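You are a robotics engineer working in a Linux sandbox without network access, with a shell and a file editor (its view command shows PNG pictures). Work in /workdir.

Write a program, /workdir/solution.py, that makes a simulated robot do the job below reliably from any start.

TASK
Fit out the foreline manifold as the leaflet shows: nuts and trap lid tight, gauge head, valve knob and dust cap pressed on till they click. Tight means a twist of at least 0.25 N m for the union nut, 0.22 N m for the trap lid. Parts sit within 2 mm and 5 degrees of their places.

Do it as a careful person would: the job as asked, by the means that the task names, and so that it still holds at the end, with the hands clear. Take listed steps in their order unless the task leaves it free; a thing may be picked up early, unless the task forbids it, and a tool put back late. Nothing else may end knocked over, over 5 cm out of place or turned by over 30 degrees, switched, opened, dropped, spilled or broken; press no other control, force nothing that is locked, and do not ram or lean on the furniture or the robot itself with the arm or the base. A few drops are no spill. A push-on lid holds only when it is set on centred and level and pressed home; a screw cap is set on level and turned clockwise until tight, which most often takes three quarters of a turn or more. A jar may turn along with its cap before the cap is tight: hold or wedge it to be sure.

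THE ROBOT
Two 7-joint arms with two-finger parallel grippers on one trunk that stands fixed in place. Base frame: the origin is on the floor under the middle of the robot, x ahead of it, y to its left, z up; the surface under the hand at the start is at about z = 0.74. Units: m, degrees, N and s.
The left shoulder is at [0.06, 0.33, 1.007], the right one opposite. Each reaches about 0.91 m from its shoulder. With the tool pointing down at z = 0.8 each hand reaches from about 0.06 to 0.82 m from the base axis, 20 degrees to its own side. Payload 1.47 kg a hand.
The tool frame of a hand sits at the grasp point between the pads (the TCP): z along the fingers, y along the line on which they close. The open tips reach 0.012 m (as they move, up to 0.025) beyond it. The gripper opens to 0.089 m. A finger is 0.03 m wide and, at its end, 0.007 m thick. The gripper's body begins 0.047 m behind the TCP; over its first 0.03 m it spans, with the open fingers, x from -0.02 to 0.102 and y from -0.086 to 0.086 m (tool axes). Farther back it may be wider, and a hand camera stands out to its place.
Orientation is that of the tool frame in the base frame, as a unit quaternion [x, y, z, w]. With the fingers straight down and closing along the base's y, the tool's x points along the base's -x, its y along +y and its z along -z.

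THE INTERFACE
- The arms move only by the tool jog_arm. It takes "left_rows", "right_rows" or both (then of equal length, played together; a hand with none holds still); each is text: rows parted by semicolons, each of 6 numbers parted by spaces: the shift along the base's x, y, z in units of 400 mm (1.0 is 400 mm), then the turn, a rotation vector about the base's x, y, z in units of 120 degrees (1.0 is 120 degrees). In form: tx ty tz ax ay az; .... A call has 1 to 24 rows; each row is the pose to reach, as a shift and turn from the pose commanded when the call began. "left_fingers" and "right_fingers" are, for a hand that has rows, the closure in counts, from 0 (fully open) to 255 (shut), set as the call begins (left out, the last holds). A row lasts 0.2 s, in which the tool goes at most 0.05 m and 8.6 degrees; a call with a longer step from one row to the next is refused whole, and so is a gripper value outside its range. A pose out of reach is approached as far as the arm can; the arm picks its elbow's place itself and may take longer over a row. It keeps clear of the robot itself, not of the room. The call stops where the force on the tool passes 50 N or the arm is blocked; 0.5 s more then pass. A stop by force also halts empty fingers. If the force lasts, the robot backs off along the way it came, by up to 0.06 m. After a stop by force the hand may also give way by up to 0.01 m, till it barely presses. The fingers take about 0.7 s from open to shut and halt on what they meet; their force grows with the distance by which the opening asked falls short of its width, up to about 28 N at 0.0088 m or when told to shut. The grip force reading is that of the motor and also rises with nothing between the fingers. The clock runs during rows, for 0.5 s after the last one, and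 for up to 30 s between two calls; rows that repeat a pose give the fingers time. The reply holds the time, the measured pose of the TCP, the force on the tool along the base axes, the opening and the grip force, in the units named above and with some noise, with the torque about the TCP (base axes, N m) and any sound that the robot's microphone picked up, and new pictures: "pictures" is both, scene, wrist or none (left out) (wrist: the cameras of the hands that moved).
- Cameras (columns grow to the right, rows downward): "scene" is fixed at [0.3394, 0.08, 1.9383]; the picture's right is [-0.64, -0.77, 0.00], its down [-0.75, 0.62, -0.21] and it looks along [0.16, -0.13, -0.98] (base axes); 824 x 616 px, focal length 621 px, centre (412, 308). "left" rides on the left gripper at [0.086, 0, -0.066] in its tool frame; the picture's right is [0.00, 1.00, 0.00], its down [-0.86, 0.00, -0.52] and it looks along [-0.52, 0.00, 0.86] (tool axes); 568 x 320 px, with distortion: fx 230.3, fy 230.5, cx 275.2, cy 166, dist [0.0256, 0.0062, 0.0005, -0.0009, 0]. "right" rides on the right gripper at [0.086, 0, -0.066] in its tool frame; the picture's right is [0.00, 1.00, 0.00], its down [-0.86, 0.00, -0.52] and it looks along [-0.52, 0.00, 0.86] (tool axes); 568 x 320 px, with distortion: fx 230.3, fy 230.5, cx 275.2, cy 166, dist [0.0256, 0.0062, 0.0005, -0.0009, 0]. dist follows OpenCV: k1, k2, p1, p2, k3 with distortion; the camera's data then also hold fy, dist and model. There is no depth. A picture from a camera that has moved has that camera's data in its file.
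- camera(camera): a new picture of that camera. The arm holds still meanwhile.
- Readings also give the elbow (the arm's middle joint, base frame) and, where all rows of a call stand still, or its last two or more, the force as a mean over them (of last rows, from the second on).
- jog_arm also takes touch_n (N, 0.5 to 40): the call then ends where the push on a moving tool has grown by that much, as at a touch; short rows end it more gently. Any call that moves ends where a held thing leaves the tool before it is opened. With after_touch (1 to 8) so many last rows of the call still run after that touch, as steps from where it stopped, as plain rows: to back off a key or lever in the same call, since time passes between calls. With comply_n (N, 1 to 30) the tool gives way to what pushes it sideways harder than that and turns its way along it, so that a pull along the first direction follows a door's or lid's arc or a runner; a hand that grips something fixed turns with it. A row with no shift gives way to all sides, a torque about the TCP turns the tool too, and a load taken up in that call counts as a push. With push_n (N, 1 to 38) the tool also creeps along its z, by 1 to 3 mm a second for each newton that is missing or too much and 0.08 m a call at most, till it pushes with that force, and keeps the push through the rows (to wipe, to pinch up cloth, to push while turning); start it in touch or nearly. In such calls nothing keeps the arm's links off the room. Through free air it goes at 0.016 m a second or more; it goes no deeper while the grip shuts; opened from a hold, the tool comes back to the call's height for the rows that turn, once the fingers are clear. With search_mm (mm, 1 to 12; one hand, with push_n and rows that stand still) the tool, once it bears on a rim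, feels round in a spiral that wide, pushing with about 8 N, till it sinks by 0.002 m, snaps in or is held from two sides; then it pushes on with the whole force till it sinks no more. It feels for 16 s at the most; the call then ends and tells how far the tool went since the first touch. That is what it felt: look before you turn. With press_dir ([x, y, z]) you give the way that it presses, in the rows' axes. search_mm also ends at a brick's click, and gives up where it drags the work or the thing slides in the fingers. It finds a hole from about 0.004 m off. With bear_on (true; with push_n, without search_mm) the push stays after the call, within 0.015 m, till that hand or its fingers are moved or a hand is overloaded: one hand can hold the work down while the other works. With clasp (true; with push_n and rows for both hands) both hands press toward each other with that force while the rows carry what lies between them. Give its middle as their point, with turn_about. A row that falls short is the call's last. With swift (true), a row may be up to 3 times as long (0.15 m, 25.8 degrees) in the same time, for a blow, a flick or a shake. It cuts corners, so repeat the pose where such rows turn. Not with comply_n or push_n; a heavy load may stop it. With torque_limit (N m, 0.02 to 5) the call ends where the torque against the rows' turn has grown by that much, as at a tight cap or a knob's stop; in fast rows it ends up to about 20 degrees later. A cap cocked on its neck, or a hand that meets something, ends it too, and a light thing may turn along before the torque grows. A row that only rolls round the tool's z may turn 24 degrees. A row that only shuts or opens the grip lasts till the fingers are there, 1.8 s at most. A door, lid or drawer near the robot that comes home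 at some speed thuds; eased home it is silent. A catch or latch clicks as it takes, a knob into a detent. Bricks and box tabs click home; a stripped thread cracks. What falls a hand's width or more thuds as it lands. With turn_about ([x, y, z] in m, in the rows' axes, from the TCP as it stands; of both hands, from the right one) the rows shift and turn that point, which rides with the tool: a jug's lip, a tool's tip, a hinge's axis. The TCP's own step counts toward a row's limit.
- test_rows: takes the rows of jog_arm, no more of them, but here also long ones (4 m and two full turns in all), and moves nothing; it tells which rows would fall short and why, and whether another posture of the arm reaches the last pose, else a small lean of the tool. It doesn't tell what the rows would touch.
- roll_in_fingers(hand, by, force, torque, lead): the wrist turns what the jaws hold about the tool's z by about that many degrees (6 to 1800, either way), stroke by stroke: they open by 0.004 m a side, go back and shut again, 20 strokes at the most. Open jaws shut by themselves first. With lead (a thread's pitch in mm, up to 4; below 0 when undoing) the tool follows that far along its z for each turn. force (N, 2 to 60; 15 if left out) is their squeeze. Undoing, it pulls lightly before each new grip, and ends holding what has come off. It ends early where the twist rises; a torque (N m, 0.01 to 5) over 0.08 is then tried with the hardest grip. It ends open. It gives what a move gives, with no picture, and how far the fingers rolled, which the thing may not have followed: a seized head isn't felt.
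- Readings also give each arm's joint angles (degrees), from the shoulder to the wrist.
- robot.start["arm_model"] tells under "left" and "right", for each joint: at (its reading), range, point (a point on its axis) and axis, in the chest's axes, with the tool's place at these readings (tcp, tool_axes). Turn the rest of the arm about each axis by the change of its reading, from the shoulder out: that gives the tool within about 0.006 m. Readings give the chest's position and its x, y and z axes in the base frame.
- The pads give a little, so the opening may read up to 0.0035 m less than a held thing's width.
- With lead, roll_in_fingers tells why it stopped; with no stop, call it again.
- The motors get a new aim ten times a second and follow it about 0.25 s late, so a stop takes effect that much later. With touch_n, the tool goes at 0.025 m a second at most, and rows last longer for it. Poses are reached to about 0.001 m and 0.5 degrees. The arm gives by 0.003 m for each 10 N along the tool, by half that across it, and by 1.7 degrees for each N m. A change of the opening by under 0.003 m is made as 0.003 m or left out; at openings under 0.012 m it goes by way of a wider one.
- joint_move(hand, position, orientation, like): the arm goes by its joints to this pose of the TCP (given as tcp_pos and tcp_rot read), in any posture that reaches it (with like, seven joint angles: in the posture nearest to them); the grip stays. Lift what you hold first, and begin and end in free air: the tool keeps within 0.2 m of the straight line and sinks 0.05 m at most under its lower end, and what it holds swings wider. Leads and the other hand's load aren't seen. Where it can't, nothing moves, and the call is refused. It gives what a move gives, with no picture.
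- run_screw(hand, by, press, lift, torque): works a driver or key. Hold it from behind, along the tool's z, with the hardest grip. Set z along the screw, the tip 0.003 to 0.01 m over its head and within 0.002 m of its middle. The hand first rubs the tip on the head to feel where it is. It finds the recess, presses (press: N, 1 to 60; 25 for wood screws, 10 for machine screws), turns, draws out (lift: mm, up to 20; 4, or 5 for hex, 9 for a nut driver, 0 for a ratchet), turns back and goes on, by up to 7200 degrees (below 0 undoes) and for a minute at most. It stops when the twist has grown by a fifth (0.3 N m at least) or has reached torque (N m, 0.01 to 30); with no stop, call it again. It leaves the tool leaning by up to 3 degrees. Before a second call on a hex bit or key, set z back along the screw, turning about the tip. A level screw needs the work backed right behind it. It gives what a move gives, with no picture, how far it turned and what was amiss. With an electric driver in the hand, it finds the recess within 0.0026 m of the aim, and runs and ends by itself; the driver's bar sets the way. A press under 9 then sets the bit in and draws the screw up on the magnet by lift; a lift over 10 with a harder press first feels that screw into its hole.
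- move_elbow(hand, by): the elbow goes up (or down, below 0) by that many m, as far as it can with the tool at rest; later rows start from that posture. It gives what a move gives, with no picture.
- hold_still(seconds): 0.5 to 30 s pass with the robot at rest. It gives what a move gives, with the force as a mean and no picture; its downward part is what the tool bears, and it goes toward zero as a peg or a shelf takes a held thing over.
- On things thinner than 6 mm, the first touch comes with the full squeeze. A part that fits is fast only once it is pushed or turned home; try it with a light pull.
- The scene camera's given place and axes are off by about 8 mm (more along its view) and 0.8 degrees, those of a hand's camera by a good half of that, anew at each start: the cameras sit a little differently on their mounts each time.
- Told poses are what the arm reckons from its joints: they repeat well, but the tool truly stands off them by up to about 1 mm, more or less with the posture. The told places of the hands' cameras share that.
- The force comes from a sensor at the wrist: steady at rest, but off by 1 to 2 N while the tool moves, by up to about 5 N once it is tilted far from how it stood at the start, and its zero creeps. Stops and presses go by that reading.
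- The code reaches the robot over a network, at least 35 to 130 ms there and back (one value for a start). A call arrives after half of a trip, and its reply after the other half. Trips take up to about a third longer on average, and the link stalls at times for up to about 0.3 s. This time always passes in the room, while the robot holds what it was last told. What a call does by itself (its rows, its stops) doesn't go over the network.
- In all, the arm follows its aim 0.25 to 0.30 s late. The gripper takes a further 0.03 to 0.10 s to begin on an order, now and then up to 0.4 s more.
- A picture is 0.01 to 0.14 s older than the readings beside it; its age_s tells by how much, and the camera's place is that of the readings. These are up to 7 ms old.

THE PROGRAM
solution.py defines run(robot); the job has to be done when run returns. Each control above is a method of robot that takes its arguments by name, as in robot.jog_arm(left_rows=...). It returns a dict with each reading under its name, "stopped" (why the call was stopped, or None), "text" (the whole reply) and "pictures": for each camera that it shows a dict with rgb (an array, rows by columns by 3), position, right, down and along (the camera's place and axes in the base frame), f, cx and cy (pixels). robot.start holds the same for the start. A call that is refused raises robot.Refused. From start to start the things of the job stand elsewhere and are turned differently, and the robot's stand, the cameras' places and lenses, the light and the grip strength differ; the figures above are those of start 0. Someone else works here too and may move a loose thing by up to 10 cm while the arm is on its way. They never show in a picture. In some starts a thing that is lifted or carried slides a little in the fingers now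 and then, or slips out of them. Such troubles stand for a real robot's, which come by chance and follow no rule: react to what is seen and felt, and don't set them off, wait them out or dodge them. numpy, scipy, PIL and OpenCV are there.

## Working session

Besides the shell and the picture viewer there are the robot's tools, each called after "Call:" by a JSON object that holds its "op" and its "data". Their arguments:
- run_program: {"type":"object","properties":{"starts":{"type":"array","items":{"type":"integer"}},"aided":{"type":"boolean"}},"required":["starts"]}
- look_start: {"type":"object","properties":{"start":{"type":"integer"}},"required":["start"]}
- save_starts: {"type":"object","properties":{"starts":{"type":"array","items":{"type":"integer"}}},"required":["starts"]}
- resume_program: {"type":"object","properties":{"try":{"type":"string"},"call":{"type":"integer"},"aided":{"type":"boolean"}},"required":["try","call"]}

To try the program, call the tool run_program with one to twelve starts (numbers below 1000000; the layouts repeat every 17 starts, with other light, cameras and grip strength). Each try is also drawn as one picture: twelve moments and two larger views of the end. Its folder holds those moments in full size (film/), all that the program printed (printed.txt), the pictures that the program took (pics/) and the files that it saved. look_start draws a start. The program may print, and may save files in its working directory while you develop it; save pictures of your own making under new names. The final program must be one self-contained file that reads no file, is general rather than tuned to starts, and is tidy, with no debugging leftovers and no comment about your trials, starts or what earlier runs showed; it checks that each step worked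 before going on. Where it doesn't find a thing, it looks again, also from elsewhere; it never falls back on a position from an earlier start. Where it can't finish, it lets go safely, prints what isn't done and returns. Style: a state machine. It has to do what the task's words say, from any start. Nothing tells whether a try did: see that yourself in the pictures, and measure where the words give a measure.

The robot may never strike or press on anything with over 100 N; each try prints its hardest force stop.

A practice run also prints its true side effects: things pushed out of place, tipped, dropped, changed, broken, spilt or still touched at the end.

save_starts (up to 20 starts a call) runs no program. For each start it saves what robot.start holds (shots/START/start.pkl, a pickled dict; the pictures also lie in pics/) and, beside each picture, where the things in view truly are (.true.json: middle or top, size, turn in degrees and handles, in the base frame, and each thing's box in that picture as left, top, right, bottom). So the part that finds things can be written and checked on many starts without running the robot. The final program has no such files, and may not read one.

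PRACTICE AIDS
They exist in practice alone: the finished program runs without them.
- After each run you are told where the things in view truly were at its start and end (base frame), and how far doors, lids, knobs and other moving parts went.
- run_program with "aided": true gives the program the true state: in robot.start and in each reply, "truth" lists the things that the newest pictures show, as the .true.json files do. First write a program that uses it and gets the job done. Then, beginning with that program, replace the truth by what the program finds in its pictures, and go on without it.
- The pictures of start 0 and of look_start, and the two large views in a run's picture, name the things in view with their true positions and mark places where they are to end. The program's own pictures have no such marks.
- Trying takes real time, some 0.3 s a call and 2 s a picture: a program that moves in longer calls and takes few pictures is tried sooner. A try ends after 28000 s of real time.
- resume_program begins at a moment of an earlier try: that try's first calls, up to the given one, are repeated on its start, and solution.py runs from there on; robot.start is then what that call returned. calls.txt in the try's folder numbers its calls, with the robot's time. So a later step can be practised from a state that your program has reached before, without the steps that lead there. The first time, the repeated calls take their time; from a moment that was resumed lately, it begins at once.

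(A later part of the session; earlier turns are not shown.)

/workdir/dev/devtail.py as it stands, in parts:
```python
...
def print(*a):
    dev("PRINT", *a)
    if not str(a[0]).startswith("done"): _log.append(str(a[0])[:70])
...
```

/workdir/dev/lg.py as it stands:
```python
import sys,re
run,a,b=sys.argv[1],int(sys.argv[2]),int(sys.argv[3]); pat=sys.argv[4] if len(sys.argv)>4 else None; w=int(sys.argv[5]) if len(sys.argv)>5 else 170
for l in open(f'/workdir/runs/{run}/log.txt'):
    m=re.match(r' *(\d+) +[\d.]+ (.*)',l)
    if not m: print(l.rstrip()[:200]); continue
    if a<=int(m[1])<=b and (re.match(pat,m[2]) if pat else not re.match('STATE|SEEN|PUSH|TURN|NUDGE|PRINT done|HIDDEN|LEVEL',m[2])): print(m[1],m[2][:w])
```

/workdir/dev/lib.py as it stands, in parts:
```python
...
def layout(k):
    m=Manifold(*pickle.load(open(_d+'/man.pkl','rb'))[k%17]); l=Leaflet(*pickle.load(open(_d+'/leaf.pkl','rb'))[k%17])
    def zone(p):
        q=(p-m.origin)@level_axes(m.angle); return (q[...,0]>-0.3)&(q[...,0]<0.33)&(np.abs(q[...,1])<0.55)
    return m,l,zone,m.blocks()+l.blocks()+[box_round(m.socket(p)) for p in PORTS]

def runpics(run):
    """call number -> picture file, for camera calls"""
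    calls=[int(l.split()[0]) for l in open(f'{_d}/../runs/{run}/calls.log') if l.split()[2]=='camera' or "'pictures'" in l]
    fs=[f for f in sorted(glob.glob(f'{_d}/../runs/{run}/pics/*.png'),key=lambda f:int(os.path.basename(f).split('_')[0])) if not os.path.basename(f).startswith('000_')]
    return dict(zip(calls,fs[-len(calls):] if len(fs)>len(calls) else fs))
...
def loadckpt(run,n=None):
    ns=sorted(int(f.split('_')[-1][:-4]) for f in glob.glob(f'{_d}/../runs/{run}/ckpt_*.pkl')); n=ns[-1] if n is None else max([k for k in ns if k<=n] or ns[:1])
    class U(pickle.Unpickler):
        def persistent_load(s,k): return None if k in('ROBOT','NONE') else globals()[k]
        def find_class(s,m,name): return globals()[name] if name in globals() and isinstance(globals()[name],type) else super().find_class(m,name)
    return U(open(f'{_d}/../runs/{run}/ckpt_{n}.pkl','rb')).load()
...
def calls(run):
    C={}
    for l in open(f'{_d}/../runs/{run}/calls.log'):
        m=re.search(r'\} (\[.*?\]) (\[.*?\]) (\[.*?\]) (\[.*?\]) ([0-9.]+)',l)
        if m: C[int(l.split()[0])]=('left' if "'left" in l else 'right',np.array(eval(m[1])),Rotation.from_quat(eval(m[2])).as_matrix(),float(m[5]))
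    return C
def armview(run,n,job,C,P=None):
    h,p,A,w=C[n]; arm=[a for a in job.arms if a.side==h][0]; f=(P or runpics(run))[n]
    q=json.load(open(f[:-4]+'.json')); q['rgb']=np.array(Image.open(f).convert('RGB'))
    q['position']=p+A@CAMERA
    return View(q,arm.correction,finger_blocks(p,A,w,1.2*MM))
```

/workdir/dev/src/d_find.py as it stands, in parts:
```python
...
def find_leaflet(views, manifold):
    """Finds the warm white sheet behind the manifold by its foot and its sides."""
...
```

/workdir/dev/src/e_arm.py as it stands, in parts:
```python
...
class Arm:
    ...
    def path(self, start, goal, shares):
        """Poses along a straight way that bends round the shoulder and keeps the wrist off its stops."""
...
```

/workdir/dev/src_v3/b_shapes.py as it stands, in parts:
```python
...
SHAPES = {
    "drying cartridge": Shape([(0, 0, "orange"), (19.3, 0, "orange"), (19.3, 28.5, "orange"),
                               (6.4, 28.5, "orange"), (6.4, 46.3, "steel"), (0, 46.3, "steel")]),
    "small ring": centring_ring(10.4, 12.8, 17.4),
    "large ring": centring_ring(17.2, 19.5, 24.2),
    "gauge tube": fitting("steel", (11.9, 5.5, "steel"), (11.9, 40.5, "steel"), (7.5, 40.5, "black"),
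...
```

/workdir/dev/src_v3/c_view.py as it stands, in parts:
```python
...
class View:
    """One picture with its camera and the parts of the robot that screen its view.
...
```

```bash
cd /workdir/dev; cp -r src src_v4; cat e11.py | head -70; python lg.py 023_start54 280 380 'EPISODE|SEEN|PRINT|CHOSE' 260 | cut -c1-260 | head -40
```

```text
KINDS=[k for k in HOLDS if 'ring' not in k]
TRIES=16
class Test(Job):
    current=None; phase=0; flip=False
    @property
    def open_tasks(s): return [s.current] if s.current and not s.current.done else []
    def finish(s): pass
    def sightings(s,kind):
        f=Job.sightings(s,kind)
        if kind=='union nut' and s.others and len(f)==4: return [max(f,key=lambda b:min(apart(b.middle,o) for o in s.others))]*4
        return f
    def survey(s,*a,**k):
        def flipall():
            for x in s.loose:
                b=x.body
                if b.kind==s.current.kind and all(apart(b.middle,o)>0.01 for o in s.others or []): x.body=Body(b.kind,b.base+b.axis*b.shape.height,-b.axis)
        if s.flip: flipall()
        seen=Job.survey(s,*a,**k)
        if s.flip: flipall()
        return seen
    def carry(s):
        arm=s.arm; kind=s.task.kind
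        if s.phase==0:
            s.phase=1; s.others=[x.body.middle for x in s.loose if x.body.kind==kind]
            if s.mode=='flip':
                s.set_down(); b=s.loose[-1].body; s.loose[-1].body=Body(kind,b.base+b.axis*b.shape.height,-b.axis); s.flip=True; s.upset.add(kind); dev('SABOTAGE flip'); return s.choose
            T=s.terrain()
            for spot in s.roomy_spots(0.04)+s.roomy_spots(0.03):
                P=list(landings(arm,spot,60,s.grip.opening,T,3*MM))
                if P: break
            else: s.phase=2; s.note='nospot'; return s.carry
            travel(arm,P[s.rng.integers(len(P))].shifted(UP*s.rng.uniform(0.008,0.03)),T); held=arm.held; arm.let_go(0.08); arm.load=None
            s.note_drop(held); s.task.body=None; dev('SABOTAGE drop',held.middle); s.task.tries=0; return s.choose
        s.set_down()
        if s.flip:
            s.flip=False; s.note_drop(s.loose[-1].body); s.task.body=None; dev('SABOTAGE now inverted'); s.note+='%d+'%s.task.tries; s.task.tries=0; return s.choose
        s.upset.discard(kind); s.current.done=True; return s.choose
def run(robot):
    robot=Proxy(robot); job=Test(robot); job.others=None; out=[]
    seed=int(abs(robot.start["pictures"]["scene"]["position"][2]*1e4)); job.rng=np.random.default_rng(seed)
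    job.current=job.tasks[0]; job.find_work(); job.calibrate()
    for kind in job.rng.choice(KINDS,NK,replace=False):
        job.current=job.task=[t for t in job.tasks if t.kind==kind][0]; job.phase=0; job.flip=False; job.others=None; job.note=''; n0=_state['n']
        job.mode='flip' if kind in('union nut','valve knob','gauge head','dust cap') and job.rng.random()<0.6 else 'drop'
        dev('EPISODE',kind,job.mode)
        try: job.run(job.choose)
        except Exception: dev(traceback.format_exc()); out.append('EXC'); break
        out.append('%s %s %s %s%d/%d'%(kind.split()[1],job.mode,'ok' if job.current.done else 'FAIL',job.note,job.current.tries,_state['n']-n0)); job.current.done=False; job.current.body=None
        if job.arm.load: job.arm.let_go(0.08)
    builtins.print('; '.join(out))
NK=5
280 EPISODE trap lid drop
280 CHOSE trap lid on the trap port left [ 0.4394 -0.1276  0.74  ] lean 0 yaw 40 tilt 0 clr 22.1 cost 3.8  0
282 SEEN [('small ring', [0.5349, -0.1548], 0, 1.03, 0.6, 0.83), ('trap lid', [0.4402, -0.1282], 0, 0.9, 0.39, 1.0), ('union nut', [0.4879, -0.0228], 0, 0.84, 0.49, 0.56)]
301 SEEN [('blanking stopper', [0.4312, -0.3879], 0, 1.01, 0.49, 1.0), ('gauge head', [0.5064, -0.2166], 0, 1.01, 0.56, 0.94), ('valve knob', [0.5482, -0.3659], 0, 0.97, 0.53, 1.0), ('small ring', [0.535, -0.1545], 0, 1.04, 0.67, 1.0), ('trap lid', [0.5756, -0
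301 CHOSE trap lid on the trap port right [ 0.5756 -0.272   0.74  ] lean 180 yaw 16 tilt 0 clr 14.6 cost 4.2 relay 0
303 SEEN [('small ring', [0.5343, -0.1541], 0, 1.0, 0.62, 1.0), ('gauge head', [0.5058, -0.2161], 0, 0.99, 0.58, 0.7), ('valve knob', [0.5469, -0.3661], 0, 0.99, 0.56, 0.94), ('trap lid', [0.6037, -0.3175], 180, 0.85, 0.5, 1.0)]
303 PRINT setback: the trap lid is not where it was seen
303 CHOSE trap lid on the trap port right [ 0.6037 -0.3175  0.74  ] lean 180 yaw 1 tilt -30 clr 19.7 cost 14.1 relay 62
305 SEEN [('valve knob', [0.5472, -0.3662], 0, 0.99, 0.55, 1.0), ('trap lid', [0.604, -0.3173], 180, 0.88, 0.46, 1.0)]
321 CHOSE trap lid on the trap port right [ 0.6434 -0.3549  0.74  ] lean 90 yaw -82 tilt 0 clr 18.2 cost 9.4 relay 62
324 SEEN [('dust cap', [0.7628, -0.404], 0, 1.01, 0.68, 1.0), ('valve knob', [0.5474, -0.3665], 0, 0.99, 0.55, 1.0), ('trap lid', [0.6517, -0.4014], 180, 0.9, 0.47, 1.0)]
324 PRINT setback: the trap lid is not where it was seen
324 CHOSE trap lid on the trap port right [ 0.6517 -0.4014  0.74  ] lean 180 yaw 33 tilt -30 clr 28.1 cost 14.4 relay 62
326 SEEN [('dust cap', [0.7632, -0.4036], 0, 1.01, 0.65, 1.0), ('trap lid', [0.6519, -0.4012], 180, 0.89, 0.49, 1.0)]
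341 CHOSE trap lid on the trap port right [ 0.6436 -0.3551  0.74  ] lean 90 yaw -82 tilt 0 clr 18.1 cost 9.4 relay 62
344 SEEN [('dust cap', [0.763, -0.4037], 0, 1.01, 0.66, 1.0), ('valve knob', [0.5471, -0.3662], 0, 1.0, 0.53, 1.0), ('trap lid', [0.6502, -0.4075], 180, 0.87, 0.47, 1.0)]
344 PRINT setback: the trap lid is not where it was seen
344 CHOSE trap lid on the trap port right [ 0.6502 -0.4075  0.74  ] lean 180 yaw 33 tilt -30 clr 23.5 cost 14.4 relay 62
346 SEEN [('dust cap', [0.7629, -0.4037], 0, 1.02, 0.66, 1.0), ('trap lid', [0.6502, -0.4076], 180, 0.87, 0.51, 1.0), ('valve knob', [0.5471, -0.3667], 0, 0.67, 0.54, 0.41)]
361 CHOSE trap lid on the trap port right [ 0.6438 -0.3556  0.74  ] lean 90 yaw -82 tilt 0 clr 17.8 cost 9.4 relay 62
364 SEEN [('dust cap', [0.763, -0.4037], 0, 1.02, 0.67, 1.0), ('valve knob', [0.5472, -0.366], 0, 0.99, 0.53, 1.0), ('trap lid', [0.6457, -0.4022], 180, 0.9, 0.49, 1.0)]
364 PRINT setback: the trap lid is not where it was seen
364 CHOSE trap lid on the trap port right [ 0.6457 -0.4022  0.74  ] lean 180 yaw 33 tilt -30 clr 27.4 cost 14.4 relay 62
366 SEEN [('dust cap', [0.7632, -0.4035], 0, 1.01, 0.64, 1.0), ('trap lid', [0.646, -0.4022], 180, 0.87, 0.5, 1.0), ('valve knob', [0.5462, -0.3654], 0, 0.65, 0.49, 0.4)]
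```

```bash
cd /workdir/dev; python lg.py 023_start57 218 300 'EPISODE|SEEN|PRINT|CHOSE' 260 | cut -c1-260 | head -30;  python lg.py 023_start44 240 300 'EPISODE|SEEN|PRINT|CHOSE' 260 | cut -c1-260 | head -30; cat u1.py | head -40
```

```text
218 EPISODE trap lid drop
221 SEEN [('gauge tube', [0.4472, -0.3885], 0, 1.03, 0.66, 1.0), ('trap lid', [0.4409, -0.3033], 0, 1.03, 0.54, 1.0), ('blanking stopper', [0.6861, -0.2347], 0, 1.02, 0.68, 0.96), ('hose nozzle', [0.7167, -0.449], 0, 1.0, 0.62, 1.0), ('drying cartridge', [0.51
221 CHOSE trap lid on the trap port right [ 0.4409 -0.3033  0.74  ] lean 0 yaw -36 tilt 0 clr 18.8 cost 4.0  0
224 SEEN [('valve housing', [0.5274, -0.324], 0, 1.01, 0.53, 1.0), ('gauge tube', [0.4487, -0.3881], 0, 0.86, 0.64, 0.51), ('trap lid', [0.4424, -0.3032], 0, 0.84, 0.44, 1.0)]
239 SEEN [('union nut', [0.5223, -0.0903], 0, 1.05, 0.59, 1.0), ('valve housing', [0.5271, -0.324], 0, 1.03, 0.61, 1.0), ('dust cap', [0.5523, -0.4189], 0, 1.01, 0.71, 1.0), ('gauge head', [0.5261, -0.1749], 0, 0.93, 0.63, 1.0), ('gauge tube', [0.4485, -0.3875
239 CHOSE trap lid on the trap port right [ 0.4186 -0.2404  0.74  ] lean 180 yaw -6 tilt -30 clr 22.1 cost 13.6 relay 62
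242 SEEN [('gauge head', [0.5263, -0.1755], 0, 0.99, 0.53, 1.0), ('trap lid', [0.4184, -0.2409], 180, 0.87, 0.46, 1.0), ('valve housing', [0.5242, -0.3192], 0, 0.68, 0.43, 0.6)]
258 CHOSE trap lid on the trap port right [ 0.4807 -0.2571  0.74  ] lean 90 yaw -35 tilt 0 clr 9.3 cost 13.6 relay 62
262 SEEN [('valve housing', [0.5281, -0.3278], 0, 0.97, 0.66, 1.0), ('gauge head', [0.526, -0.1751], 0, 0.95, 0.6, 1.0), ('valve knob', [0.3656, -0.2163], 0, 0.82, 0.35, 1.0), ('gauge tube', [0.4483, -0.3881], 0, 0.87, 0.49, 1.0)]
262 PRINT setback: the trap lid is not where it was seen
264 SEEN [('union nut', [0.5224, -0.0904], 0, 1.04, 0.63, 1.0), ('dust cap', [0.5523, -0.4191], 0, 1.01, 0.72, 1.0), ('gauge head', [0.5262, -0.1751], 0, 0.93, 0.65, 1.0), ('gauge tube', [0.4486, -0.3877], 0, 0.91, 0.59, 1.0), ('valve housing', [0.5279, -0.328
264 CHOSE trap lid on the trap port right [ 0.5148 -0.2822  0.74  ] lean 180 yaw 126 tilt -30 clr 16.1 cost 15.2 relay 62
266 SEEN [('gauge tube', [0.4485, -0.3877], 0, 1.0, 0.61, 0.96), ('gauge head', [0.5259, -0.1752], 0, 0.94, 0.42, 1.0), ('valve housing', [0.5284, -0.3276], 0, 0.73, 0.5, 0.87), ('trap lid', [0.515, -0.2823], 180, 0.59, 0.45, 0.92)]
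283 CHOSE trap lid on the trap port right [ 0.4806 -0.2574  0.74  ] lean 90 yaw -35 tilt 0 clr 9.6 cost 13.4 relay 62
287 SEEN [('valve housing', [0.5283, -0.3278], 0, 0.97, 0.67, 1.0), ('gauge head', [0.5261, -0.1748], 0, 0.95, 0.61, 1.0), ('gauge tube', [0.4484, -0.3879], 0, 0.88, 0.49, 1.0)]
287 PRINT setback: the trap lid is not where it was seen
289 SEEN [('union nut', [0.5225, -0.0904], 0, 1.05, 0.62, 1.0), ('dust cap', [0.5525, -0.4187], 0, 1.01, 0.72, 1.0), ('gauge head', [0.5264, -0.175], 0, 0.93, 0.64, 1.0), ('gauge tube', [0.4488, -0.3874], 0, 0.9, 0.58, 1.0), ('valve housing', [0.5286, -0.3278]
289 CHOSE trap lid on the trap port right [ 0.5173 -0.281   0.74  ] lean 180 yaw 126 tilt -30 clr 14.8 cost 15.5 relay 62
291 SEEN [('gauge tube', [0.4483, -0.3879], 0, 1.0, 0.62, 0.96), ('gauge head', [0.5256, -0.1752], 0, 0.93, 0.42, 1.0), ('valve housing', [0.5282, -0.3282], 0, 0.72, 0.48, 0.87), ('trap lid', [0.5171, -0.2813], 180, 0.6, 0.43, 0.91)]
240 EPISODE gauge tube drop
240 CHOSE gauge tube on the gauge port right [ 0.897  -0.3167  0.74  ] lean 0 yaw 21 tilt 35 clr 24.8 cost 14.3 relay 35
243 SEEN [('gauge tube', [0.8953, -0.3187], 0, 1.04, 0.57, 1.0)]
254 SEEN [('trap lid', [0.5614, -0.3589], 0, 1.02, 0.32, 0.95), ('valve housing', [0.5492, -0.1867], 0, 0.97, 0.61, 0.99)]
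258 CHOSE gauge tube on the gauge port right [ 0.5667 -0.2596  0.74  ] lean 0 yaw -32 tilt 0 clr 19.9 cost 4.1  0
261 SEEN [('valve housing', [0.5498, -0.1869], 0, 1.0, 0.42, 1.0), ('trap lid', [0.563, -0.3596], 0, 0.89, 0.39, 0.45), ('gauge tube', [0.5672, -0.2594], 0, 0.89, 0.56, 1.0)]
276 SEEN [('small ring', [0.5005, -0.0991], 0, 1.02, 0.71, 1.0), ('valve knob', [0.6216, -0.4393], 0, 0.99, 0.52, 1.0), ('gauge head', [0.4715, -0.2887], 0, 0.98, 0.59, 1.0), ('small ring', [0.5934, -0.0918], 0, 0.98, 0.67, 1.0), ('trap lid', [0.5635, -0.3583]
278 SEEN [('small ring', [0.5932, -0.0916], 0, 1.06, 0.66, 0.9), ('trap lid', [0.5635, -0.3576], 0, 1.04, 0.39, 1.0), ('blanking stopper', [0.6913, -0.3839], 0, 0.99, 0.51, 1.0), ('gauge head', [0.4716, -0.2883], 0, 1.01, 0.63, 1.0), ('valve knob', [0.6219, -0
281 SEEN [('trap lid', [0.5627, -0.3589], 0, 1.09, 0.45, 0.92), ('blanking stopper', [0.6936, -0.3865], 0, 1.03, 0.55, 1.0), ('gauge head', [0.4713, -0.2888], 0, 0.96, 0.6, 1.0), ('small ring', [0.5927, -0.093], 0, 0.97, 0.54, 1.0), ('small ring', [0.5003, -0.
281 PRINT setback: no hand can get at the gauge tube
283 SEEN [('small ring', [0.5004, -0.0994], 0, 1.05, 0.75, 1.0), ('small ring', [0.5932, -0.092], 0, 1.02, 0.7, 1.0), ('union nut', [0.4915, -0.0267], 0, 1.04, 0.65, 1.0), ('trap lid', [0.5629, -0.3585], 0, 1.0, 0.4, 1.0), ('gauge head', [0.4711, -0.2891], 0, 
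285 SEEN [('small ring', [0.5928, -0.092], 0, 1.02, 0.73, 1.0), ('blanking stopper', [0.6907, -0.3844], 0, 1.0, 0.51, 1.0), ('gauge head', [0.4713, -0.2886], 0, 1.02, 0.66, 1.0), ('trap lid', [0.5628, -0.3581], 0, 1.01, 0.44, 1.0), ('hose nozzle', [0.5809, -0.
288 SEEN [('blanking stopper', [0.6932, -0.3864], 0, 1.03, 0.53, 1.0), ('small ring', [0.5925, -0.0926], 0, 0.99, 0.66, 1.0), ('small ring', [0.5, -0.0992], 0, 0.96, 0.76, 1.0), ('gauge head', [0.4712, -0.2888], 0, 0.95, 0.62, 1.0), ('valve housing', [0.5496, 
291 SEEN [('trap lid', [0.5639, -0.3573], 0, 1.04, 0.55, 1.0), ('union nut', [0.6435, 0.2059], 0, 0.99, 0.72, 1.0), ('union nut', [0.5167, 0.0682], 0, 1.01, 0.76, 1.0), ('blanking stopper', [0.6945, -0.3849], 0, 1.02, 0.74, 1.0), ('union nut', [0.7332, 0.1878]
294 SEEN [('small ring', [0.5007, -0.0989], 0, 1.03, 0.68, 1.0), ('trap lid', [0.5618, -0.3583], 0, 1.03, 0.36, 1.0), ('gauge head', [0.4718, -0.2888], 0, 1.0, 0.63, 1.0), ('valve knob', [0.6216, -0.4394], 0, 0.99, 0.53, 1.0), ('dust cap', [0.5549, -0.4941], 0
296 SEEN [('small ring', [0.5003, -0.0998], 0, 1.05, 0.77, 1.0), ('small ring', [0.5932, -0.0927], 0, 1.02, 0.78, 1.0), ('valve housing', [0.5495, -0.1875], 0, 1.02, 0.6, 1.0), ('union nut', [0.4917, -0.0274], 0, 0.99, 0.58, 1.0), ('gauge head', [0.4713, -0.28
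298 SEEN [('blanking stopper', [0.6936, -0.3849], 0, 1.02, 0.49, 1.0), ('drying cartridge', [0.7564, -0.1295], 0, 0.99, 0.56, 0.89), ('valve knob', [0.6218, -0.439], 0, 0.98, 0.57, 1.0), ('valve housing', [0.5496, -0.1868], 0, 0.82, 0.49, 0.92), ('small ring',
300 SEEN [('small ring', [0.7594, -0.0438], 0, 1.04, 0.84, 1.0), ('drying cartridge', [0.7565, -0.1303], 0, 1.0, 0.62, 1.0), ('small ring', [0.5928, -0.0923], 0, 1.02, 0.74, 1.0), ('hose nozzle', [0.5809, -0.0154], 0, 0.99, 0.57, 1.0), ('valve housing', [0.549
from lib import *
def getview(run,n,job,C,P):
    if 'scene' in P[n]:
        q=json.load(open(P[n][:-4]+'.json')); q['rgb']=np.array(Image.open(P[n]).convert('RGB')); return View(q,job.scene_correction)
    return armview(run,n,job,C,P)
def mkbench(job,v): return Bench(v,job.manifold,job.manifold.blocks()+job.leaflet.blocks()+[box_round(b) for b in job.built()])
if __name__=='__main__':
    run,kind=sys.argv[1:3]; spot=np.array([float(sys.argv[3]),float(sys.argv[4]),BENCH]); lean=int(sys.argv[5]); C,P=calls(run),runpics(run); ims=[]
    for n in map(int,sys.argv[6:]):
        job=loadckpt(run,n); v=getview(run,n,job,C,P); B=mkbench(job,v); pl=disc_grid(spot,0.03,4*MM); odd=B.odd_places(pl)
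        G=sorted(B.guesses(pl,kind,lean),key=lambda g:-g[0])[:4]; S=[B.sighting(g[1]) for g in G]
        print(n,len(odd),'nearest odd',min([apart(o,spot) for o in odd],default=9),[(round(g[0],2),round(bearing(s.body.axis)),((s.body.middle-spot)[:2]*1e3).round(0).tolist(),round(s.colours,2),round(s.edges,2),round(s.share,2)) for g,s in zip(G,S)])
        if S: s=max(S,key=lambda s:s.worth); ims.append(overlay(v,[s.body],half=int(0.045/v.pixel_size(spot)),scale=6,text=str(n)))
    sheet(ims,4,size=300)
```

```bash
cd /workdir/dev; grep -h -o "('trap lid', \[[^]]*\], [1-9][0-9]*," ../runs/02[013]_*/log.txt | awk '{print $NF}' | sort | uniq -c; for r in 023_start56 023_start60; do awk '/EPISODE/{p=($0~/trap lid/)} p' ../runs/$r/log.txt | grep -E "CHOSE|DOWN|PRINT" | cut -c1-150; echo; done; python -c "
from lib import *
for k,s in SHAPES.items(): print(k,round(s.centre*1e3,1),s.rests)"
```

```text
     34 129,
     76 180,
     47 90,
 309  612.8 CHOSE trap lid on the trap port right [ 0.6883 -0.4056  0.74  ] lean 0 yaw 113 tilt 0 clr 14.1 cost 5.7 relay 0
 327  652.6 DOWN True [0.4632 0.0421 0.741 ] 0 0 -120 [ 43.   30.9  -0.3 109.8   0.2  39.4 119.8]
 329  655.3 CHOSE trap lid on the trap port left [0.4632 0.0421 0.74  ] lean 0 yaw -76 tilt 0 clr 10.0 cost 6.4  0
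 395  840.8 PRINT setback: the trap lid is not to be seen
 407  863.2 PRINT setback: the trap lid is not on its port
 411  875.0 CHOSE trap lid on the trap port left [0.4655 0.0901 0.74  ] lean 129 yaw 321 tilt 0 clr 3.9 cost 16.6 relay 0
 413  886.1 CHOSE trap lid on the trap port left [0.4747 0.0829 0.74  ] lean 180 yaw -21 tilt 0 clr 12.5 cost 4.9 relay 0
 415  897.4 CHOSE trap lid on the trap port left [0.4656 0.0886 0.74  ] lean 129 yaw 326 tilt 0 clr 8.2 cost 8.0 relay 0
 430  938.3 DOWN True [0.4635 0.078  0.7402] 129 0 -79 [ 32.   20.8   0.7 127.   -0.6  32.3 -78.7]
 432  941.2 CHOSE trap lid on the trap port left [0.4635 0.078  0.74  ] lean 129 yaw 249 tilt 0 clr 7.8 cost 7.7 relay 0
 446  973.0 DOWN True [0.463  0.0598 0.74  ] 129 0 45 [ 43.   22.9  -9.5 124.2   6.6  33.5  40. ]
 448  975.7 CHOSE trap lid on the trap port left [0.463  0.0598 0.74  ] lean 129 yaw 11 tilt 0 clr 6.1 cost 11.3 relay 0
 462 1004.6 DOWN True [0.4636 0.06   0.74  ] 129 0 0 [ 36.4  22.7  -2.6 123.9   1.9  33.4  -1.5]
 464 1007.3 CHOSE trap lid on the trap port right [0.4636 0.06   0.74  ] lean 129 yaw 146 tilt -30 clr 3.3 cost 29.6 relay 62
 486 1056.2 DOWN True [0.4634 0.0604 0.7404] 37 62 0 [ 25.1  50.7  20.6 136.8   2.9 -67.7 -17.7]
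 488 1058.8 CHOSE trap lid on the trap port left [0.4634 0.0604 0.74  ] lean 0 yaw 6 tilt 0 clr 12.2 cost 5.3  0
 505 1099.5 DOWN True [0.4628 0.0594 0.7399] 0 0 45 [ 43.6  22.1  -9.5 125.    6.4  33.5  40.6]

 339  689.5 CHOSE trap lid on the trap port right [ 0.5053 -0.333   0.74  ] lean 0 yaw 80 tilt 0 clr 16.4 cost 3.8 relay 0
 351  713.8 DOWN True [ 0.4496 -0.2499  0.7404] 0 0 80 [-10.   10.1  20.6 144.   -7.2  26.8 -74.7]
 353  716.4 CHOSE trap lid on the trap port left [ 0.4496 -0.2499  0.74  ] lean 0 yaw -86 tilt 0 clr 14.3 cost 4.7  0
 379  771.9 CHOSE trap lid on the trap port right [ 0.4096 -0.2644  0.74  ] lean 180 yaw 31 tilt 0 clr 13.8 cost 4.5 relay 0
 394  816.1 DOWN True [ 0.4499 -0.2499  0.7406] 180 0 80 [ 11.3   9.8   0.4 144.1  -0.1  26.1 -80.2]
 396  818.7 CHOSE trap lid on the trap port right [ 0.4499 -0.2499  0.74  ] lean 180 yaw -68 tilt -30 clr 11.6 cost 16.2 relay 62
 412  862.1 DOWN True [ 0.4669 -0.2682  0.7404] 88 62 -46 [   9.4   19.4   24.6  150.1 -104.7   65.9  164.3]
 414  864.7 CHOSE trap lid on the trap port right [ 0.4669 -0.2682  0.74  ] lean 90 yaw -37 tilt -30 clr 6.0 cost 13.4 relay 62
 418  870.1 PRINT setback: the trap lid is not where it was seen
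 418  870.1 CHOSE trap lid on the trap port right [ 0.497  -0.2956  0.74  ] lean 180 yaw -95 tilt -30 clr 6.0 cost 20.2 relay 62
 436  913.5 DOWN True [ 0.4678 -0.2682  0.7401] 88 62 -46 [  10.1   19.1   23.4  150.1 -105.3   65.1  164.4]
 438  916.1 CHOSE trap lid on the trap port right [ 0.4678 -0.2682  0.74  ] lean 90 yaw -36 tilt -30 clr 6.0 cost 13.4 relay 62
 442  921.5 PRINT setback: the trap lid is not where it was seen
 442  921.5 CHOSE trap lid on the trap port right [ 0.5095 -0.2972  0.74  ] lean 180 yaw -96 tilt -30 clr 6.0 cost 20.2 relay 62
 460  964.9 DOWN True [ 0.4677 -0.2683  0.7412] 88 62 -46 [  10.6   18.9   23.1  150.1 -104.8   65.   164.5]
 462  967.6 CHOSE trap lid on the trap port right [ 0.4677 -0.2683  0.74  ] lean 90 yaw -37 tilt -30 clr 5.6 cost 12.6 relay 62
 466  973.0 PRINT setback: the trap lid is not where it was seen
 470  986.5 CHOSE trap lid on the trap port right [ 0.5158 -0.3158  0.74  ] lean 129 yaw 121 tilt 5 clr 9.9 cost 8.5 relay 5
 488 1026.4 DOWN True [ 0.4675 -0.2683  0.7402] 129 5 -81 [ 26.7  11.7 -15.4 141.8  -4.1  26.4  86.7]
 490 1029.1 CHOSE trap lid on the trap port right [ 0.4675 -0.2683  0.74  ] lean 129 yaw -71 tilt -30 clr 6.0 cost 20.4 relay 62
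 510 1067.1 DOWN True [ 0.4499 -0.2506  0.7399] 37 62 81 [   9.3   32.5  -27.6  128.7   71.2   82.3 -162.3]
 512 1069.7 CHOSE trap lid on the trap port left [ 0.4499 -0.2506  0.74  ] lean 0 yaw -86 tilt 0 clr 13.9 cost 5.8  0
 520 1087.6 PRINT setback: the trap lid is not where it was seen
 528 1118.4 CHOSE trap lid on the trap port left [ 0.4562 -0.2757  0.74  ] lean 0 yaw -77 tilt 5 clr 15.7 cost 6.7 relay 5
 547 1161.6 DOWN True [0.4683 0.0557 0.7401] 1 5 -45 [ 32.7  21.    0.2 127.4   7.8  28.2 -52.9]
 549 1164.2 CHOSE trap lid on the trap port left [0.4683 0.0557 0.74  ] lean 0 yaw -64 tilt 0 clr 8.9 cost 6.9  0
 562 1193.7 DOWN True [0.4677 0.0554 0.7406] 0 0 -45 [ 34.8  22.4  -0.8 124.1   0.1  33.2 -44.8]

drying cartridge 16.0 [90, 126, 180]
small ring 5.6 [180]
large ring 5.6 [180]
gauge tube 20.9 [103, 180]
valve housing 16.8 [105]
blanking stopper 12.7 [111, 180]
hose nozzle 17.6 [106, 180]
union nut 14.9 [90, 180]
trap lid 23.2 [90, 129, 180]
gauge head 19.1 [90, 180]
valve knob 7.9 [90, 180]
dust cap 12.7 [90, 180]
port 7.3 [90, 180]
trap 16.3 [90, 180]
```

```bash
cd /workdir/dev; grep -h -o "('trap lid', \[[^]]*\], [0-9.]*)" ../runs/02[013]_*/truth.log | sort | uniq -c | awk '{t=$NF; sub(/\)/,"",t); if (t>10) print}' | sort -k1,1nr | head -40
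```

```text
(no output)
```

```bash
cd /workdir/dev; ls ../runs/02[013]_*/truth.log 2>/dev/null | wc -l; grep -h -o "('trap lid', [^)]*)" ../runs/02[013]_*/truth.log | sort | uniq -c | sort -k1,1nr | head -5; grep -H -o "('trap lid', \[[^]]*\], 90,[^)]*)" ../runs/02[013]_*/log.txt | cut -d/ -f3- | awk -F'[:\\[]' '{print $1,substr($3,1,4), $0}' | sort | awk '{k=$1" "$2; c[k]++; e[k]=$0} END{for(k in c) print c[k], e[k]}' | cut -c1-150
```

```text
34
1 021_start56/log.txt 0.30 021_start56/log.txt:('trap lid', [0.3032, -0.2976], 90, 0.7, 0.6, 0.54)
1 021_start58/log.txt 0.34 021_start58/log.txt:('trap lid', [0.3491, -0.4014], 90, 0.58, 0.59, 0.7)
1 021_start52/log.txt 0.33 021_start52/log.txt:('trap lid', [0.3345, -0.1405], 90, 0.69, 0.45, 0.72)
1 021_start60/log.txt 0.25 021_start60/log.txt:('trap lid', [0.2536, 0.1675], 90, 0.59, 0.36, 1.0)
1 021_start58/log.txt 0.35 021_start58/log.txt:('trap lid', [0.3516, -0.2127], 90, 0.71, 0.44, 0.54)
2 021_start56/log.txt 0.32 021_start56/log.txt:('trap lid', [0.3252, -0.0913], 90, 0.66, 0.36, 0.76)
1 021_start52/log.txt 0.25 021_start52/log.txt:('trap lid', [0.2565, -0.1561], 90, 0.52, 0.34, 1.0)
1 021_start60/log.txt 0.26 021_start60/log.txt:('trap lid', [0.2684, 0.1492], 90, 0.57, 0.35, 1.0)
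1 021_start58/log.txt 0.36 021_start58/log.txt:('trap lid', [0.3622, 0.0486], 90, 0.72, 0.54, 0.72)
3 021_start56/log.txt 0.33 021_start56/log.txt:('trap lid', [0.3376, -0.1443], 90, 0.65, 0.4, 1.0)
1 021_start52/log.txt 0.35 021_start52/log.txt:('trap lid', [0.3559, -0.1269], 90, 0.64, 0.28, 0.31)
2 021_start52/log.txt 0.26 021_start52/log.txt:('trap lid', [0.2618, -0.1676], 90, 0.63, 0.4, 1.0)
4 021_start60/log.txt 0.27 021_start60/log.txt:('trap lid', [0.2799, 0.0186], 90, 0.7, 0.45, 1.0)
4 021_start52/log.txt 0.27 021_start52/log.txt:('trap lid', [0.2776, 0.0737], 90, 0.61, 0.37, 0.89)
2 021_start60/log.txt 0.28 021_start60/log.txt:('trap lid', [0.2853, 0.1046], 90, 0.52, 0.61, 0.43)
1 021_start58/log.txt 0.38 021_start58/log.txt:('trap lid', [0.3889, -0.0359], 90, 0.59, 0.58, 0.97)
2 021_start56/log.txt 0.35 021_start56/log.txt:('trap lid', [0.3595, 0.0181], 90, 0.61, 0.64, 0.65)
3 021_start52/log.txt 0.28 021_start52/log.txt:('trap lid', [0.2895, 0.1024], 90, 0.7, 0.42, 1.0)
2 021_start60/log.txt 0.29 021_start60/log.txt:('trap lid', [0.2915, -0.128], 90, 0.73, 0.53, 1.0)
4 021_start58/log.txt 0.39 021_start58/log.txt:('trap lid', [0.3983, 0.0383], 90, 0.59, 0.52, 0.5)
1 021_start56/log.txt 0.27 021_start56/log.txt:('trap lid', [0.275, 0.0258], 90, 0.69, 0.36, 1.0)
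1 021_start52/log.txt 0.29 021_start52/log.txt:('trap lid', [0.2936, -0.0026], 90, 0.71, 0.51, 1.0)
2 021_start56/log.txt 0.28 021_start56/log.txt:('trap lid', [0.2869, -0.0193], 90, 0.67, 0.37, 1.0)
2 021_start56/log.txt 0.29 021_start56/log.txt:('trap lid', [0.2952, -0.0221], 90, 0.74, 0.46, 1.0)
2 021_start60/log.txt 0.30 021_start60/log.txt:('trap lid', [0.3097, 0.221], 90, 0.67, 0.46, 1.0)
1 021_start52/log.txt 0.31 021_start52/log.txt:('trap lid', [0.3124, -0.1463], 90, 0.67, 0.49, 0.93)
```

```bash
cd /workdir/dev; sed -n 60,120p lib.py; cat ed.py; cat > s4.py <<'E'
from lib import *
for run in sorted(glob.glob('../runs/024_*')):
    run=os.path.basename(run); s=int(run.split('start')[1]); m,l,_,_=layout(s); C,P=calls(run),runpics(run); job=loadckpt(run,min(int(f.split('_')[-1][:-4]) for f in glob.glob(f'../runs/{run}/ckpt_*')))
    ns=sorted(P); cal=[int(x.split()[0]) for x in open(f'../runs/{run}/log.txt') if ' CAL1 ' in x]
    q=json.load(open(P[ns[0]][:-4]+'.json')); q['rgb']=np.array(Image.open(P[ns[0]]).convert('RGB')); sc=View(q,job.scene_correction)
    hv=[armview(run,n,job,C,P) for c in cal for n in [k for k in ns if k<=c][-3:]]
    out=[]
    for V in ([sc],hv,hv[:3],[sc]+hv):
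        t=time.time(); f=find_leaflet(V,m); out.append((((f.origin-l.origin)[:2]*1e3).round().tolist(),round(f.angle-l.angle,1)))
    print(s,((l.origin-m.origin)[:2]*1e3).round(),l.angle,out,round(time.time()-t,1))
E
python s4.py
```

```text
def loadckpt(run,n=None):
    ns=sorted(int(f.split('_')[-1][:-4]) for f in glob.glob(f'{_d}/../runs/{run}/ckpt_*.pkl')); n=ns[-1] if n is None else max([k for k in ns if k<=n] or ns[:1])
    class U(pickle.Unpickler):
        def persistent_load(s,k): return None if k in('ROBOT','NONE') else globals()[k]
        def find_class(s,m,name): return globals()[name] if name in globals() and isinstance(globals()[name],type) else super().find_class(m,name)
    return U(open(f'{_d}/../runs/{run}/ckpt_{n}.pkl','rb')).load()
def table(run):
    return {int(l.split(' ',1)[0]):ast.literal_eval(l.split(' ',1)[1]) for l in open(f'{_d}/../runs/{run}/truth.log')}
def calls(run):
    C={}
    for l in open(f'{_d}/../runs/{run}/calls.log'):
        m=re.search(r'\} (\[.*?\]) (\[.*?\]) (\[.*?\]) (\[.*?\]) ([0-9.]+)',l)
        if m: C[int(l.split()[0])]=('left' if "'left" in l else 'right',np.array(eval(m[1])),Rotation.from_quat(eval(m[2])).as_matrix(),float(m[5]))
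    return C
def armview(run,n,job,C,P=None):
    h,p,A,w=C[n]; arm=[a for a in job.arms if a.side==h][0]; f=(P or runpics(run))[n]
    q=json.load(open(f[:-4]+'.json')); q['rgb']=np.array(Image.open(f).convert('RGB'))
    q['position']=p+A@CAMERA
    return View(q,arm.correction,finger_blocks(p,A,w,1.2*MM))
def sub(p,a,b,new):
    s=open(p).read(); i=s.index(a); j=s.index(b,i); open(p,'w').write(s[:i]+new+s[j:])
def rep(p,a,b):
    s=open(p).read(); assert s.count(a)==1,(a,s.count(a)); open(p,'w').write(s.replace(a,b))
A,B,C,D,E,F,G=('src/'+n+'.py' for n in 'a_head b_shapes c_view d_find e_arm f_plan g_job'.split())
100 [163.  40.] -6.0 [([-1.0, 0.0], 0.0), ([4.0, -7.0], 0.0), ([5.0, -5.0], -1.5), ([0.0, -2.0], 0.0)] 1.3
101 [152.   3.] 0.0 [([-5.0, 2.0], 0.0), ([1.0, -3.0], 0.0), ([1.0, -3.0], 0.0), ([-4.0, 0.0], 0.0)] 1.4
102 [168. -27.] 2.5 [([2.0, 1.0], -0.5), ([7.0, -9.0], -0.5), ([5.0, -11.0], 0.5), ([4.0, -1.0], -0.5)] 1.3
103 [158.  55.] 4.0 [([-1.0, -4.0], 0.0), ([0.0, -7.0], 0.5), ([-2.0, -6.0], 0.5), ([-1.0, -7.0], 0.5)] 1.3
104 [175.   3.] -1.5 [([-3.0, 2.0], 0.0), ([-2.0, 0.0], 1.5), ([0.0, 4.0], 1.5), ([-3.0, 0.0], 1.0)] 1.3
105 [ 165. -125.] 5.5 [([-3.0, 0.0], -1.0), ([0.0, 0.0], -1.0), ([5.0, -14.0], 0.0), ([0.0, 0.0], -1.0)] 1.4
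106 [175.   2.] 3.0 [([0.0, 0.0], 0.0), ([5.0, -11.0], 0.0), ([5.0, -5.0], 0.0), ([-2.0, 2.0], 0.0)] 1.3
107 [182.  38.] 0.0 [([-2.0, 0.0], 0.0), ([3.0, -6.0], 0.0), ([5.0, -3.0], -1.5), ([0.0, -1.0], 0.0)] 1.3
108 [158.  27.] -1.5 [([-1.0, 0.0], 0.0), ([2.0, 3.0], 1.5), ([4.0, 3.0], 1.5), ([0.0, -2.0], 1.0)] 1.3
109 [153. -22.] 3.0 [([-1.0, 0.0], -0.5), ([4.0, -1.0], -1.0), ([4.0, -7.0], -0.5), ([-1.0, -3.0], 0.0)] 1.2
110 [167.   5.] 3.0 [([-32.0, -65.0], -18.0), ([0.0, 2.0], 0.0), ([0.0, 0.0], 1.0), ([0.0, 2.0], 0.0)] 1.3
111 [139. -13.] -2.5 [([-2.0, 0.0], 0.0), ([-1.0, -2.0], 0.0), ([1.0, -2.0], -0.5), ([0.0, 0.0], 0.0)] 1.3
```

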